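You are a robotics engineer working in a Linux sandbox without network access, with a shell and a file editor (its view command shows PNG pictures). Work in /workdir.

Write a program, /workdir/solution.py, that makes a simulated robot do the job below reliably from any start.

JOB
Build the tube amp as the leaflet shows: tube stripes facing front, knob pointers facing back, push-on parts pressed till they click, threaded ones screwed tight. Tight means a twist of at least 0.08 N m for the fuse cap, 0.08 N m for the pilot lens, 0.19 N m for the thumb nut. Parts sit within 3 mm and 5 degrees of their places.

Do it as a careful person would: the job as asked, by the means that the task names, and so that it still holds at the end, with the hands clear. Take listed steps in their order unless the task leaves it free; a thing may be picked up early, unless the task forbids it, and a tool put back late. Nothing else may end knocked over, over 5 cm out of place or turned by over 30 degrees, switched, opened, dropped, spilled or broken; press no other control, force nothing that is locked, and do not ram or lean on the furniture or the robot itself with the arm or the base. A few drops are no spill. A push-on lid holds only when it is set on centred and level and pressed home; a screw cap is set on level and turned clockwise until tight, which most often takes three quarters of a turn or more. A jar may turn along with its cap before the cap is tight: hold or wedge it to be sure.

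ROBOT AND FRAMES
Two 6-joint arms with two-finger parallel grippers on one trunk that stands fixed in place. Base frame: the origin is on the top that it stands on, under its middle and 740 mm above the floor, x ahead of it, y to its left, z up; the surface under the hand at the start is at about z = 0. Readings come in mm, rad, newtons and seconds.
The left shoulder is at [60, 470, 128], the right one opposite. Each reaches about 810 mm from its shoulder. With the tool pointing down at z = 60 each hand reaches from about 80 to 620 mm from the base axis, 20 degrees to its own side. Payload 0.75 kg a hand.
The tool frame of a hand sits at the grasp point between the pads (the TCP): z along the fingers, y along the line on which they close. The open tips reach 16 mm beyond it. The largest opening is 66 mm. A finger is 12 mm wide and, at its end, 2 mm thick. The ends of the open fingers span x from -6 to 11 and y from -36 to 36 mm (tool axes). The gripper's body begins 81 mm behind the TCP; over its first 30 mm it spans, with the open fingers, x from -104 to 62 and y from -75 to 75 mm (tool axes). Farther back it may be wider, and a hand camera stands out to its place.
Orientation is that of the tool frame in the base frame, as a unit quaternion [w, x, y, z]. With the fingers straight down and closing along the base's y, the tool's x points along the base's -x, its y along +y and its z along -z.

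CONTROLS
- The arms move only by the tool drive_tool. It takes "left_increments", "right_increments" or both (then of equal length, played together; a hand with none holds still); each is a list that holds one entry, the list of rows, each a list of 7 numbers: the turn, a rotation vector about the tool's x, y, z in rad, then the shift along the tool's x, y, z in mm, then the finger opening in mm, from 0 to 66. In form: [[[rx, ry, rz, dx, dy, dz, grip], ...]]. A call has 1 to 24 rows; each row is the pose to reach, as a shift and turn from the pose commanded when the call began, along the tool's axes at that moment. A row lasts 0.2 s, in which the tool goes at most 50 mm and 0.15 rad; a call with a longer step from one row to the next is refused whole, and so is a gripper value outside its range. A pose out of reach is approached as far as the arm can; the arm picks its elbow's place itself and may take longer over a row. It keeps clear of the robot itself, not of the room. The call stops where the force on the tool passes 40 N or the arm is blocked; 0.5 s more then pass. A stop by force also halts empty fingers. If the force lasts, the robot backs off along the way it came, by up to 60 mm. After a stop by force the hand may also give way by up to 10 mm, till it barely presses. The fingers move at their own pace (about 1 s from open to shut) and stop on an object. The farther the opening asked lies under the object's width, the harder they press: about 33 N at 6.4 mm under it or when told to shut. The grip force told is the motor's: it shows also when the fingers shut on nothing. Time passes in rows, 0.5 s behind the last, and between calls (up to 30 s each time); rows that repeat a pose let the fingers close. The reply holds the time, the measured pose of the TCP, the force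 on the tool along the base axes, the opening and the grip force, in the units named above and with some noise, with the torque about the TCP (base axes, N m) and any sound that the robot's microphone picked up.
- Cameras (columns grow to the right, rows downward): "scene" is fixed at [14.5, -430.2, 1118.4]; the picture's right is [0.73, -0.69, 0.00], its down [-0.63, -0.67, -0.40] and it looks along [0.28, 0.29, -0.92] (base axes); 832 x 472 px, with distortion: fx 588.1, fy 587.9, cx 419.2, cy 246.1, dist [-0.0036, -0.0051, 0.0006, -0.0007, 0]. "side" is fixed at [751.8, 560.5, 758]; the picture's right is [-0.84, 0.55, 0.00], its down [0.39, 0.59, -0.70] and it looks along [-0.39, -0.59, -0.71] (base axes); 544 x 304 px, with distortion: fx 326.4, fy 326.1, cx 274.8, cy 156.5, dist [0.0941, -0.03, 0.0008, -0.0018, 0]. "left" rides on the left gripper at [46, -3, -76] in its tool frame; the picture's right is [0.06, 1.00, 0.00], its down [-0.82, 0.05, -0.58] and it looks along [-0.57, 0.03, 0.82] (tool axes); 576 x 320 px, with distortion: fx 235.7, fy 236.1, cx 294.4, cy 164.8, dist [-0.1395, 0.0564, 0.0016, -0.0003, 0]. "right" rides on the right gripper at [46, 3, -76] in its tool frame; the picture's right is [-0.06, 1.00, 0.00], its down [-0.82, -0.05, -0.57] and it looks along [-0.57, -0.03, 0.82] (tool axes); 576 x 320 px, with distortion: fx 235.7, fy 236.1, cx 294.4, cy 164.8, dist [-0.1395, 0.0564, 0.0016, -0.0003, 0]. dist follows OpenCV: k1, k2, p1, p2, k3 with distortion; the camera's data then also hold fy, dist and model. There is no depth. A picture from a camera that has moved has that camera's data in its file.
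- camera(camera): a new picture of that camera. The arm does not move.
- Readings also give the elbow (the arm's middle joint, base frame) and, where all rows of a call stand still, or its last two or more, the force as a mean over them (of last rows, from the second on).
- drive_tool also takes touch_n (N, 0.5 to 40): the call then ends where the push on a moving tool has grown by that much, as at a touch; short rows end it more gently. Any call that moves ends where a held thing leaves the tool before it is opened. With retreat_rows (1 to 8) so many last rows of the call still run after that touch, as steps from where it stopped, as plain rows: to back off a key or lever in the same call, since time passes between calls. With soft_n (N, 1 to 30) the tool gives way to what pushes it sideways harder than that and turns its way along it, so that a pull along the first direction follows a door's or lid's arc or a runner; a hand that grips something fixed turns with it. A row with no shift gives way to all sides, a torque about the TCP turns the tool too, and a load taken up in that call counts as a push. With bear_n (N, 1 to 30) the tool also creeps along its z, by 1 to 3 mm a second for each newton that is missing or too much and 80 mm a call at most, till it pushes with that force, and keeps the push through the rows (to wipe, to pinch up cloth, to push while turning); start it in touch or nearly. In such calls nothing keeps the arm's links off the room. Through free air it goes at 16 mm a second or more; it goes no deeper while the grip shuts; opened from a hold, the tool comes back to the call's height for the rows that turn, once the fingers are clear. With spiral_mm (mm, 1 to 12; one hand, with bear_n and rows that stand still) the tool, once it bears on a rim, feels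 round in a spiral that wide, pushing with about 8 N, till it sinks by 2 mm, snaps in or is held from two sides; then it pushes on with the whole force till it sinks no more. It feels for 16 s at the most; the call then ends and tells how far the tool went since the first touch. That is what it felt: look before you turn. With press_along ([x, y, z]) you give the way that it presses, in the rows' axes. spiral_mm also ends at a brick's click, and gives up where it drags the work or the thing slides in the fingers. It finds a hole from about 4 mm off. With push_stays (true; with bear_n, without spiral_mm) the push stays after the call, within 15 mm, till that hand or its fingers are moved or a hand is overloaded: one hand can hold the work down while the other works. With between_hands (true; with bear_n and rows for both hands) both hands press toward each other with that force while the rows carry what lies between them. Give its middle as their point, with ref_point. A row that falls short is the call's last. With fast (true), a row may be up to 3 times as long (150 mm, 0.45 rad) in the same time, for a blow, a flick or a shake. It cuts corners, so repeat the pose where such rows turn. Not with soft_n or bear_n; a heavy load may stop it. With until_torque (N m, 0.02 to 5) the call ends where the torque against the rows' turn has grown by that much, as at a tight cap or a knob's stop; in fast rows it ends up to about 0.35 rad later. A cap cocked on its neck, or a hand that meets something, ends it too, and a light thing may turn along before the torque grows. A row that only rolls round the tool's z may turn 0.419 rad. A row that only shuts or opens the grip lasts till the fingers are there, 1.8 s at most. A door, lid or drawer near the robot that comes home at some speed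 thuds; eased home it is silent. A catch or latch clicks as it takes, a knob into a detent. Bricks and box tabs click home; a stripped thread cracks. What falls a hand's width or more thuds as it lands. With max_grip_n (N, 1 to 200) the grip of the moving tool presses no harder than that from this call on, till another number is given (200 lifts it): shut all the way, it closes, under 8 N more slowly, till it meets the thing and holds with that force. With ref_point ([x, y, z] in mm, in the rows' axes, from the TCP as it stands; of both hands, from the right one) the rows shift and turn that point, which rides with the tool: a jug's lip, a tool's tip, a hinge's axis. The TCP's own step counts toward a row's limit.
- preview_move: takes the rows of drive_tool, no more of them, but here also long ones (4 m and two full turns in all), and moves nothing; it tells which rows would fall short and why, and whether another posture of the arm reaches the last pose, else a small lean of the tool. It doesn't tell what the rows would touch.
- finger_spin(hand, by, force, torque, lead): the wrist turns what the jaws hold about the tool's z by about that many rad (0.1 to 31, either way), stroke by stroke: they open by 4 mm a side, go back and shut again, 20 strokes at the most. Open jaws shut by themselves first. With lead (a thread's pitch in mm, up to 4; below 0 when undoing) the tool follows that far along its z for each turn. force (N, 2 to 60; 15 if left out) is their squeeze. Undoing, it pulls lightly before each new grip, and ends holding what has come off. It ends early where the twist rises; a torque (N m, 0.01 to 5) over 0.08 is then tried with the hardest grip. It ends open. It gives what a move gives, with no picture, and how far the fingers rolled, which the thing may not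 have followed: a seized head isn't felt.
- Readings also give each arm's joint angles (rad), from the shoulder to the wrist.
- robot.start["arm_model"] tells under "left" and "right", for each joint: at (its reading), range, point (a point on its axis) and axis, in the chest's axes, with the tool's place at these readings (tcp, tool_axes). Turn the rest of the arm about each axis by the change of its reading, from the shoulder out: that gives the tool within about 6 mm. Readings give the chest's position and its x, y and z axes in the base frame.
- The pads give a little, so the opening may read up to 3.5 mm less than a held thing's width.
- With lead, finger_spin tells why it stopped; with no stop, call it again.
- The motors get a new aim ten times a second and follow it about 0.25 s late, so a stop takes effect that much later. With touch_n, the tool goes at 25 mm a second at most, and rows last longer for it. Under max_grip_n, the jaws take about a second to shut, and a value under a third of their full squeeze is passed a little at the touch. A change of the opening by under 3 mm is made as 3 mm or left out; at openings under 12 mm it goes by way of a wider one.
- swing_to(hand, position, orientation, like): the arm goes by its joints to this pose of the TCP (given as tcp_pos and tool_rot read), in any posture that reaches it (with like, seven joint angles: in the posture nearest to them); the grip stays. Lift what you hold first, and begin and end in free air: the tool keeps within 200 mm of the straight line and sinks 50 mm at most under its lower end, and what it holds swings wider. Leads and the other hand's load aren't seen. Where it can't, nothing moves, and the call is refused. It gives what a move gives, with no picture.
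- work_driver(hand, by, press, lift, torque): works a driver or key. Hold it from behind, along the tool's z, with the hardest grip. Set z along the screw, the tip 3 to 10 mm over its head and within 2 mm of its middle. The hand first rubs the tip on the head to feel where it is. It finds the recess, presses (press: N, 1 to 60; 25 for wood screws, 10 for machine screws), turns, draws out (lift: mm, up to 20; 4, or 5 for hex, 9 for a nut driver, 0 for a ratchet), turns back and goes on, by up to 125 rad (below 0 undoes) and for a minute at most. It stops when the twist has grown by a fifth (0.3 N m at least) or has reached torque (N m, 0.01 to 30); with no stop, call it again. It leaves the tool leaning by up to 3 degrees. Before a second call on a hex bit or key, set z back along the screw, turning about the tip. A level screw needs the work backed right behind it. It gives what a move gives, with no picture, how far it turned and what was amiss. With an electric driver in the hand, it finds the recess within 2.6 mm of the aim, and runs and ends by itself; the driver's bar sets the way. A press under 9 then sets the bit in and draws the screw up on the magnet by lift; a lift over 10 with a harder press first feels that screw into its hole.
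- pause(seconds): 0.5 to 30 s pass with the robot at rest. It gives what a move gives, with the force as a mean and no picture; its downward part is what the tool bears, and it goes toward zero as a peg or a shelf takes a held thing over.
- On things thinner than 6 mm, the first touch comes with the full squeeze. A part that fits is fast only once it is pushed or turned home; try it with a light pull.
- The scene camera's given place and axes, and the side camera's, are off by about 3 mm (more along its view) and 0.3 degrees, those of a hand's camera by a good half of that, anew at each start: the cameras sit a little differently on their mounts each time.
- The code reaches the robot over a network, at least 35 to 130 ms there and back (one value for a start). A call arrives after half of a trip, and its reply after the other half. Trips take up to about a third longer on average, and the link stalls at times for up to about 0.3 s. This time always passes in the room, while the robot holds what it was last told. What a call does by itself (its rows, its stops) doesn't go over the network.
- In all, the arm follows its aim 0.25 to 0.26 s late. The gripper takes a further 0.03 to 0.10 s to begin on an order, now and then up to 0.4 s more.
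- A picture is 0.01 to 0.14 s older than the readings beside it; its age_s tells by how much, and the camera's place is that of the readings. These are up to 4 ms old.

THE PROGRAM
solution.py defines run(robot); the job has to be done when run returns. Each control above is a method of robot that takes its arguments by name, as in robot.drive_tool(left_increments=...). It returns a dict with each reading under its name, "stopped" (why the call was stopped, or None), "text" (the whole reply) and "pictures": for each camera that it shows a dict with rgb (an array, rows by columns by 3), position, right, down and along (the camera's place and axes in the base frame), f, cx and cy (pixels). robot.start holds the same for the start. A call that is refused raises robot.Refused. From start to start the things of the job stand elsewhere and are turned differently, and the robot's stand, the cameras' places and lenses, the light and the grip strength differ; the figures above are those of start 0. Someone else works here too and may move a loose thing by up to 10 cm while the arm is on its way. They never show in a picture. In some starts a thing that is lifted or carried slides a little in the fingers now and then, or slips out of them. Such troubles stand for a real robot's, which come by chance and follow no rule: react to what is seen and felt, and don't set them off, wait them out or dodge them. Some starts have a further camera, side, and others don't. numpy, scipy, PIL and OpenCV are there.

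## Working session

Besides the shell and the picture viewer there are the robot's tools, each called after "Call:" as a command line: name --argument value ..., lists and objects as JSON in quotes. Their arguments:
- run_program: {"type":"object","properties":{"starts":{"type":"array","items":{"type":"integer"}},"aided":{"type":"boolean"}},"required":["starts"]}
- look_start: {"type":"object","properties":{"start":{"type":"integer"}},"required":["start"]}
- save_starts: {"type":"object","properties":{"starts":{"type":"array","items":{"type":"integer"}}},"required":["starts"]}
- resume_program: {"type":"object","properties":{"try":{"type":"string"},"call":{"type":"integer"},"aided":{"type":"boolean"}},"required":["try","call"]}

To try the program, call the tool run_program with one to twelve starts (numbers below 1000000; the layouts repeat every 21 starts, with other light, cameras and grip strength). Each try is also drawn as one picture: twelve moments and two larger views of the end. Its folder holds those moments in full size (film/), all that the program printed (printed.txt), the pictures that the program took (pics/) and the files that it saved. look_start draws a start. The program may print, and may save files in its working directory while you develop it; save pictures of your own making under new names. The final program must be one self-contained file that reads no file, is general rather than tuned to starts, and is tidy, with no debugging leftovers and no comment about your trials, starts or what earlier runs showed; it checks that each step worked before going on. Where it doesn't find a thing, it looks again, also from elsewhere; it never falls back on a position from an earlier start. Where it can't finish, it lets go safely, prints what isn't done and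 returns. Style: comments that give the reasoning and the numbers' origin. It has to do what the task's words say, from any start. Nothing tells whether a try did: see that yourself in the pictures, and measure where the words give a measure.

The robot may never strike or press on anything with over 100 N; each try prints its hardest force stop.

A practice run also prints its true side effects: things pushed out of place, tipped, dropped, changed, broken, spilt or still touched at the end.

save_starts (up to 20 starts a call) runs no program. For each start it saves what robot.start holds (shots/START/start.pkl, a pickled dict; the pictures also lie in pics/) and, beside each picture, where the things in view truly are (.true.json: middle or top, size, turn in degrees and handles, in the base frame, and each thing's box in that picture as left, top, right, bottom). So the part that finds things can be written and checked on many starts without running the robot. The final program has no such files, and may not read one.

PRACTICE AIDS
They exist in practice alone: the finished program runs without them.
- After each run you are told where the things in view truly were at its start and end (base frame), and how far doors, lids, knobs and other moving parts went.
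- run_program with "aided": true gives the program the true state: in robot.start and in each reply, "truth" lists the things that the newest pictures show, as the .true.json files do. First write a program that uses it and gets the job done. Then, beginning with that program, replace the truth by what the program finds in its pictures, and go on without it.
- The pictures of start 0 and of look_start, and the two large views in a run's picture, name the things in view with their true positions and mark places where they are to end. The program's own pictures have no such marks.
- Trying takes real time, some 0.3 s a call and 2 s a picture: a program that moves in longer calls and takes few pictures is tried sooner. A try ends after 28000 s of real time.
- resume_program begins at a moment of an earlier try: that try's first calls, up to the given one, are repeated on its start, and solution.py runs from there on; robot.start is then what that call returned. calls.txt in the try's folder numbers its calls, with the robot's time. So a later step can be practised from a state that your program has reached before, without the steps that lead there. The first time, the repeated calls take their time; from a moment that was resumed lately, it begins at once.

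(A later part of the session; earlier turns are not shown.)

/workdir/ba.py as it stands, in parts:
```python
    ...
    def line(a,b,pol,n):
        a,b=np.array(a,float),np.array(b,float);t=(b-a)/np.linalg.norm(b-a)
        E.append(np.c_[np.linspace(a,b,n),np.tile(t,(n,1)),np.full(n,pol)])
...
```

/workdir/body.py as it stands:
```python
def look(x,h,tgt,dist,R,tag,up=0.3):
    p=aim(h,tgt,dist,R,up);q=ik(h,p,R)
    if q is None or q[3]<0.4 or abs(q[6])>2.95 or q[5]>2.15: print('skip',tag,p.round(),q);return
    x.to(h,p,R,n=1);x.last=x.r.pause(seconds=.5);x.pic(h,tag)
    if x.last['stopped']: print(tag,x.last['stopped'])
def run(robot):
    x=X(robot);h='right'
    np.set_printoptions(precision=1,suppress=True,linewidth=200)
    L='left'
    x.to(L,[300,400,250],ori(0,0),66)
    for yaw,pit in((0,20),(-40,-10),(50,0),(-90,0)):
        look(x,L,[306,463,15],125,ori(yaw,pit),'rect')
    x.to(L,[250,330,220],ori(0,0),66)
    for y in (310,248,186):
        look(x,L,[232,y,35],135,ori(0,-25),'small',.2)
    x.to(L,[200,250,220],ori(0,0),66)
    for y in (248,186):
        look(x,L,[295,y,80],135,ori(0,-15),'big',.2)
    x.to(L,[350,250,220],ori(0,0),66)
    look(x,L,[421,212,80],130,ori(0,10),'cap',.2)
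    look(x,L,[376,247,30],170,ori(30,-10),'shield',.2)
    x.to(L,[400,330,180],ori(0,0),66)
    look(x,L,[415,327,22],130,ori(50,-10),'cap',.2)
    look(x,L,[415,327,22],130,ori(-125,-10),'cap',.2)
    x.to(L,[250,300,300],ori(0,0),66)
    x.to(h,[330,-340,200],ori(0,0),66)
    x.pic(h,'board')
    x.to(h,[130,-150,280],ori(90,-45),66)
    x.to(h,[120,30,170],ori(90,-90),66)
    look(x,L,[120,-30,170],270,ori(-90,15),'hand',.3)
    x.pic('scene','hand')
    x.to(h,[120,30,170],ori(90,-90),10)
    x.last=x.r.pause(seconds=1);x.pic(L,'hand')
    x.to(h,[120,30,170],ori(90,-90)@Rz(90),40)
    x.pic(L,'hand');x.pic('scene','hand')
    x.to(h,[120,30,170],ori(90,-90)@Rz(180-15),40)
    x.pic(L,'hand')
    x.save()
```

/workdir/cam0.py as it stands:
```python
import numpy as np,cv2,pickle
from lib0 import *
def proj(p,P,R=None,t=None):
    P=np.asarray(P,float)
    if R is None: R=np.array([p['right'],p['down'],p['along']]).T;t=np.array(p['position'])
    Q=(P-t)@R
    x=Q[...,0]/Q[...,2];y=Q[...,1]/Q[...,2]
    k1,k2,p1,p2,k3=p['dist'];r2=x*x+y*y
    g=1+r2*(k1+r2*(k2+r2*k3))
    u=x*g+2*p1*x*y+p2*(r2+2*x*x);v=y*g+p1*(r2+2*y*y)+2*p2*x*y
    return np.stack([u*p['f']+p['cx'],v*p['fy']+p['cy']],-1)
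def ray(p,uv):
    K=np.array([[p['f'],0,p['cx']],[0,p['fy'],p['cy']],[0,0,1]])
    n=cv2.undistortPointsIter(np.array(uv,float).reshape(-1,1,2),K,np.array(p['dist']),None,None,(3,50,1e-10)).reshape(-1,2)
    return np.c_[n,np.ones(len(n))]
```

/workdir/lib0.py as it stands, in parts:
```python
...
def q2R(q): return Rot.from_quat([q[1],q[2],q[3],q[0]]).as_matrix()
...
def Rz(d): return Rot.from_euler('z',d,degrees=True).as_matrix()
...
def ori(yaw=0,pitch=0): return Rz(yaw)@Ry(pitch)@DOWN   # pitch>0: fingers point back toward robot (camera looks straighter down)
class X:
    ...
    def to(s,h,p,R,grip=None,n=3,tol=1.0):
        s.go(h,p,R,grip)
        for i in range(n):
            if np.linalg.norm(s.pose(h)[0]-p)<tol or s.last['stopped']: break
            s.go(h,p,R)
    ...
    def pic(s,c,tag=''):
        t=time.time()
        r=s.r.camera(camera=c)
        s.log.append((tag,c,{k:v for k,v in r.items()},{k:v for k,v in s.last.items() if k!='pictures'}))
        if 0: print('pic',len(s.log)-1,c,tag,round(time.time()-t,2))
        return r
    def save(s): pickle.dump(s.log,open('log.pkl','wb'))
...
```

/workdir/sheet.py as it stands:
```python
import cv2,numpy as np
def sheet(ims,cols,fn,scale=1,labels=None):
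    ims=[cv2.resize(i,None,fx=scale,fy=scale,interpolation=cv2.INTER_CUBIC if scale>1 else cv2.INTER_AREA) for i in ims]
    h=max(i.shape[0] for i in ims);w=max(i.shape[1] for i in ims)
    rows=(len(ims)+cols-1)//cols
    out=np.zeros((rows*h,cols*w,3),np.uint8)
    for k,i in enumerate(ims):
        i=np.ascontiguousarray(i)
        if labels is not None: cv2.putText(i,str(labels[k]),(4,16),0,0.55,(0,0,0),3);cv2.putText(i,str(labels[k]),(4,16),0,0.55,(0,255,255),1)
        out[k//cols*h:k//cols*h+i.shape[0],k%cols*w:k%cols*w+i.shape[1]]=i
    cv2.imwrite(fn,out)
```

View /workdir/v/a.png

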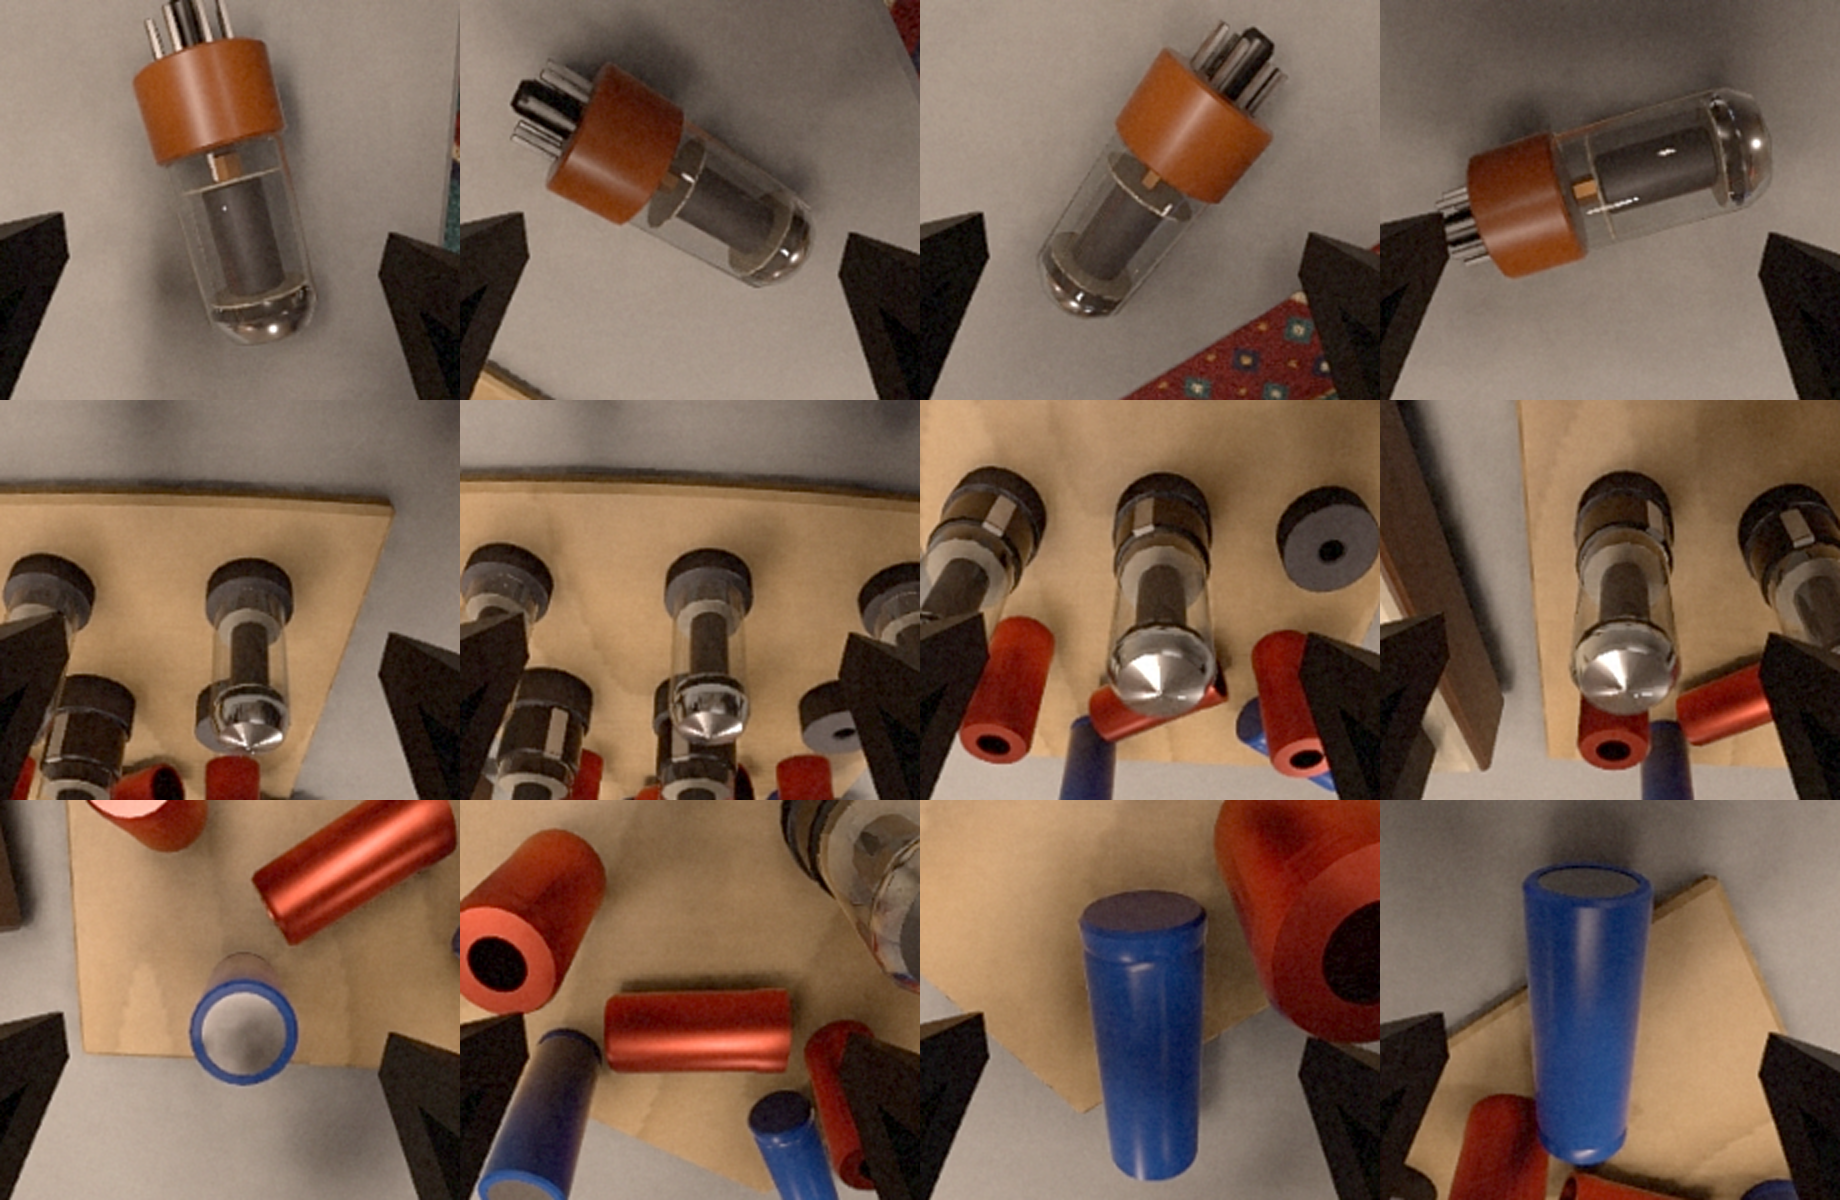

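```bash
cd /workdir
python3 - <<'EOF'
s=open('body.py').read()
s=s[:s.index('def run')]+'''def run(robot):
    x=X(robot);h='right';L='left'
    np.set_printoptions(precision=1,suppress=True,linewidth=200)
    x.to(h,[400,-350,200],ori(0,0),66)
    for yaw,pit in((0,15),(60,0),(-60,0)):
        look(x,h,[435,-345,20],125,ori(yaw,pit),'lens',.4)
    for yaw,pit in((0,20),(50,20)):
        look(x,h,[490,-345,10],125,ori(yaw,pit),'fuse',.2)
    x.to(h,[400,-350,150],ori(0,0),66)
    look(x,h,[340,-385,15],120,ori(0,-30),'nut',.2)
    look(x,h,[305,-327,15],120,ori(0,-30),'knob',.2)
    x.to(h,[300,-400,150],ori(0,0),66)
    look(x,h,[260,-455,20],130,ori(-60,-20),'guard',.2)
    look(x,h,[340,-455,20],230,ori(-90,30),'guard',.1)
    x.to(h,[250,-300,280],ori(0,0),66)
    x.to(h,[125,-100,250],ori(90,-45),66)
    x.to(h,[125,150,130],ori(90,-90),66)
    x.to(L,[200,230,330],ori(-90,0),66)
    look(x,L,[125,80,130],280,ori(-90,5),'hand',.3)
    x.to(h,[125,150,130],ori(90,-90),10)
    x.last=x.r.pause(seconds=1);x.pic(L,'hand')
    x.to(h,[125,150,130],ori(90,-90)@Rz(90),40)
    x.pic(L,'hand');x.pic('scene','hand')
    x.to(h,[125,150,130],ori(90,-90)@Rz(165),40)
    x.pic(L,'hand')
    x.save()
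'''
open('body.py','w').write(s)
EOF
cat lib0.py body.py > solution.py
```

```text
(no output)
```

Call:
run_program --starts '[2]' --aided true

```text
start 2: the program ran to its end; ended at 91 s after 81 calls; force stops 0; side effects: none; picture: runs/009_start2/film.png
truly, at the start (base frame, mm): amp chassis middle [325.0, -75.0, 90.0], turned -90.0 degrees; tube guard middle [340.0, -455.0, 24.0], turned 0.0 degrees; small tube middle [244.0, 307.0, 38.0], turned -90.0 degrees; tube shield middle [418.0, 159.0, 23.0], turned -138.0 degrees; small tube middle [244.0, 245.0, 38.0], turned -90.0 degrees; tube shield middle [352.0, 297.0, 23.0], turned -177.0 degrees; small tube middle [244.0, 183.0, 38.0], turned -90.0 degrees; tube shield middle [352.0, 151.0, 23.0], turned -123.0 degrees; power tube middle [308.0, 245.0, 56.0], turned -65.0 degrees; power tube middle [242.0, 126.0, 15.0], turned 91.0 degrees; rectifier tube middle [308.0, 307.0, 52.0], turned -75.0 degrees; filter capacitor middle [428.0, 249.0, 22.0], turned -120.0 degrees; filter capacitor middle [429.0, 324.0, 22.0], turned -155.0 degrees; amp knob middle [247.0, -314.0, 17.0], turned -143.0 degrees; amp knob middle [305.0, -327.0, 17.0], turned -60.0 degrees; amp knob middle [365.0, -327.0, 17.0], turned -20.0 degrees
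truly, at the end (base frame, mm): amp chassis middle [325.0, -75.0, 90.0], turned -90.0 degrees; tube guard middle [340.0, -455.0, 24.0], turned 0.0 degrees; small tube middle [244.0, 307.0, 38.0], turned -90.0 degrees; tube shield middle [418.0, 159.0, 23.0], turned -138.0 degrees; small tube middle [244.0, 245.0, 38.0], turned -90.0 degrees; tube shield middle [352.0, 297.0, 23.0], turned -177.0 degrees; small tube middle [244.0, 183.0, 38.0], turned -90.0 degrees; tube shield middle [352.0, 151.0, 23.0], turned -123.0 degrees; power tube middle [308.0, 245.0, 56.0], turned -65.0 degrees; power tube middle [242.0, 126.0, 15.0], turned 91.0 degrees; rectifier tube middle [308.0, 307.0, 52.0], turned -75.0 degrees; filter capacitor middle [428.0, 249.0, 22.0], turned -120.0 degrees; filter capacitor middle [429.0, 324.0, 22.0], turned -155.0 degrees; amp knob middle [247.0, -314.0, 17.0], turned -143.0 degrees; amp knob middle [305.0, -327.0, 17.0], turned -60.0 degrees; amp knob middle [365.0, -327.0, 17.0], turned -20.0 degrees
```

```bash
cd /workdir; python3 -c "
import pickle,cv2,numpy as np
from sheet import sheet
L=pickle.load(open('runs/009_start2/log.pkl','rb'))
g=lambda i:(255*(L[i][2]['pictures'][L[i][1]]['rgb'][:,:,::-1]/255)**.6).astype(np.uint8)
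sheet([g(i)[10:170,215:375] for i in (0,1,2,3,4,5,6,7)],4,'v/a.png',2.5)
sheet([g(i) for i in (8,10,11,12,14)]+[g(13)[140:460,150:726]],3,'v/b.png',1)
print([(i,t,c) for i,(t,c,r,l) in enumerate(L)])
"
```

```text
Traceback (most recent call last):
  File "<string>", line 7, in <module>
    sheet([g(i) for i in (8,10,11,12,14)]+[g(13)[140:460,150:726]],3,'v/b.png',1)
           ~^^^
  File "<string>", line 5, in <lambda>
    g=lambda i:(255*(L[i][2]['pictures'][L[i][1]]['rgb'][:,:,::-1]/255)**.6).astype(np.uint8)
                     ~^^^
IndexError: list index out of range
```

View /workdir/v/a.png

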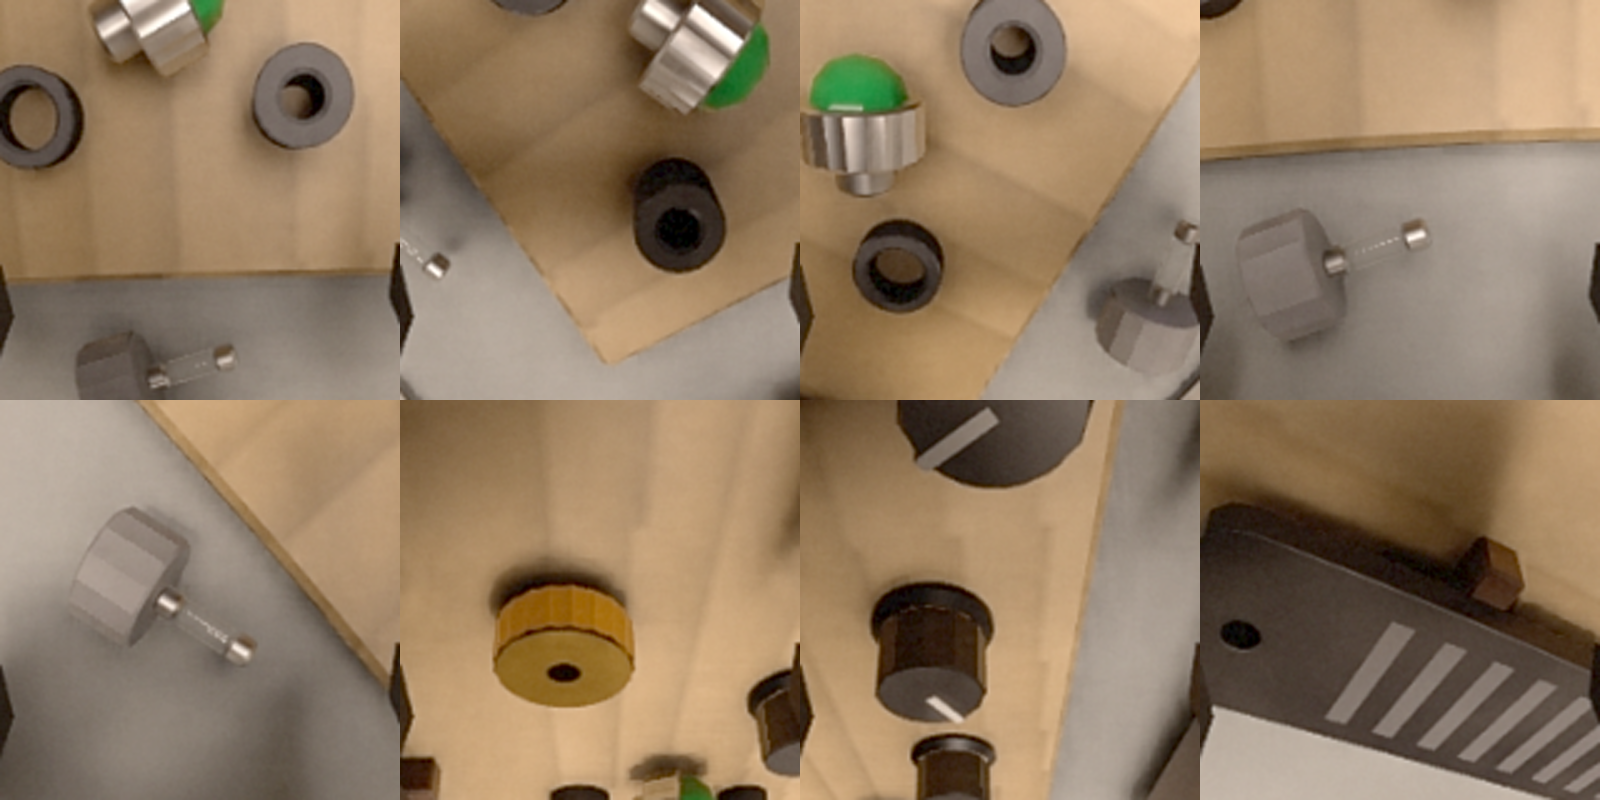

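View /workdir/v/b.png

```text
The path /workdir/v/b.png does not exist. Please provide a valid path.
```

```bash
cd /workdir; python3 -c "
import pickle,cv2,numpy as np
from sheet import sheet
L=pickle.load(open('runs/009_start2/log.pkl','rb'))
g=lambda i:(255*(L[i][2]['pictures'][L[i][1]]['rgb'][:,:,::-1]/255)**.6).astype(np.uint8)
print([(i,t,c) for i,(t,c,r,l) in enumerate(L)])
sheet([g(i)[:260,130:460] for i in (8,9,10,11,13)]+[g(12)[200:460,250:580]],3,'v/b.png',1.7)
"
```

```text
[(0, 'lens', 'right'), (1, 'lens', 'right'), (2, 'lens', 'right'), (3, 'fuse', 'right'), (4, 'fuse', 'right'), (5, 'nut', 'right'), (6, 'knob', 'right'), (7, 'guard', 'right'), (8, 'guard', 'right'), (9, 'hand', 'left'), (10, 'hand', 'left'), (11, 'hand', 'left'), (12, 'hand', 'scene'), (13, 'hand', 'left')]
```

View /workdir/v/b.png

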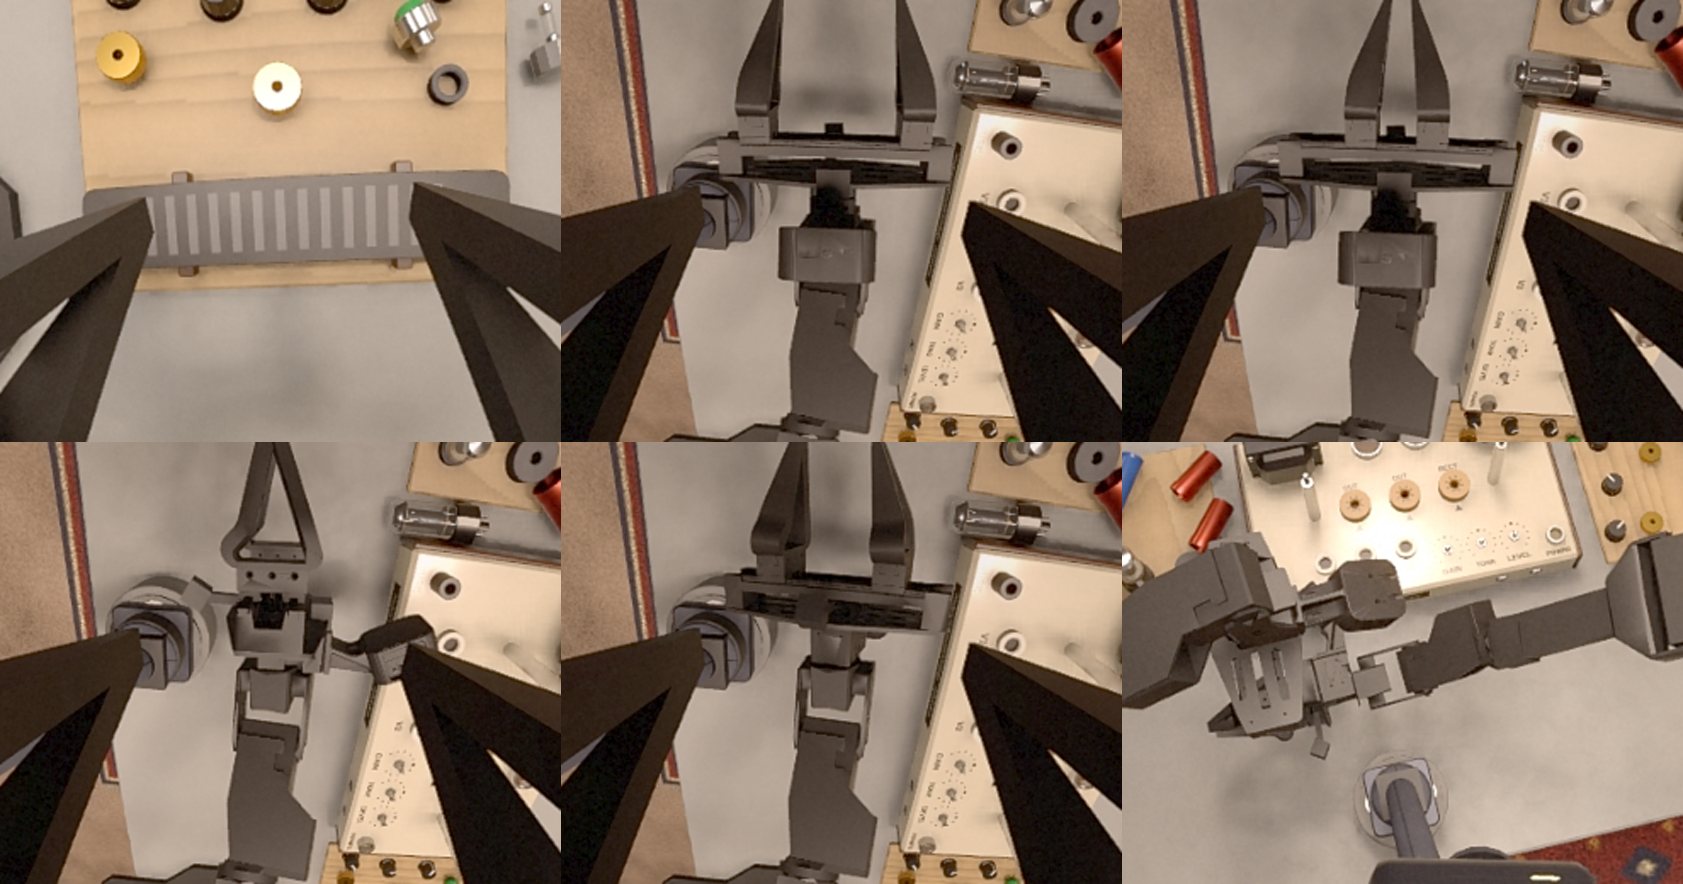

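```bash
cd /workdir; python3 - <<'EOF'
from cam0 import *
from sheet import sheet
L=pickle.load(open('runs/009_start2/log.pkl','rb'))
outs=[]
for i,ax in ((10,1),(11,0)):
    t,c,r,l=L[i];p=r['pictures'][c]
    R=q2R(l['right_tool_rot']);T=np.array(l['right_tcp_pos'])
    A,Z=np.meshgrid(np.arange(-130,130,1/3),np.arange(40,-260,-1/3))
    P=np.zeros(A.shape+(3,));P[...,ax]=A;P[...,2]=Z
    uv=proj(p,P@R.T+T).astype(np.float32)
    im=cv2.remap((255*(p['rgb'][...,::-1]/255)**.55).astype(np.uint8),uv[...,0],uv[...,1],cv2.INTER_CUBIC)
    for a in range(-120,130,20):
        cv2.line(im,((a+130)*3,0),((a+130)*3,900),(0,200,0),1);cv2.putText(im,str(a),((a+130)*3+2,12),0,.45,(0,255,255),1)
    for z in range(20,-260,-20):
        cv2.line(im,(0,(40-z)*3),(780,(40-z)*3),(0,200,0),1);cv2.putText(im,str(z),(2,(40-z)*3-2),0,.45,(0,255,255),1)
    outs.append(im);print(l['right_width'])
sheet(outs,2,'v/b.png')
EOF
```

```text
9.3
40.5
```

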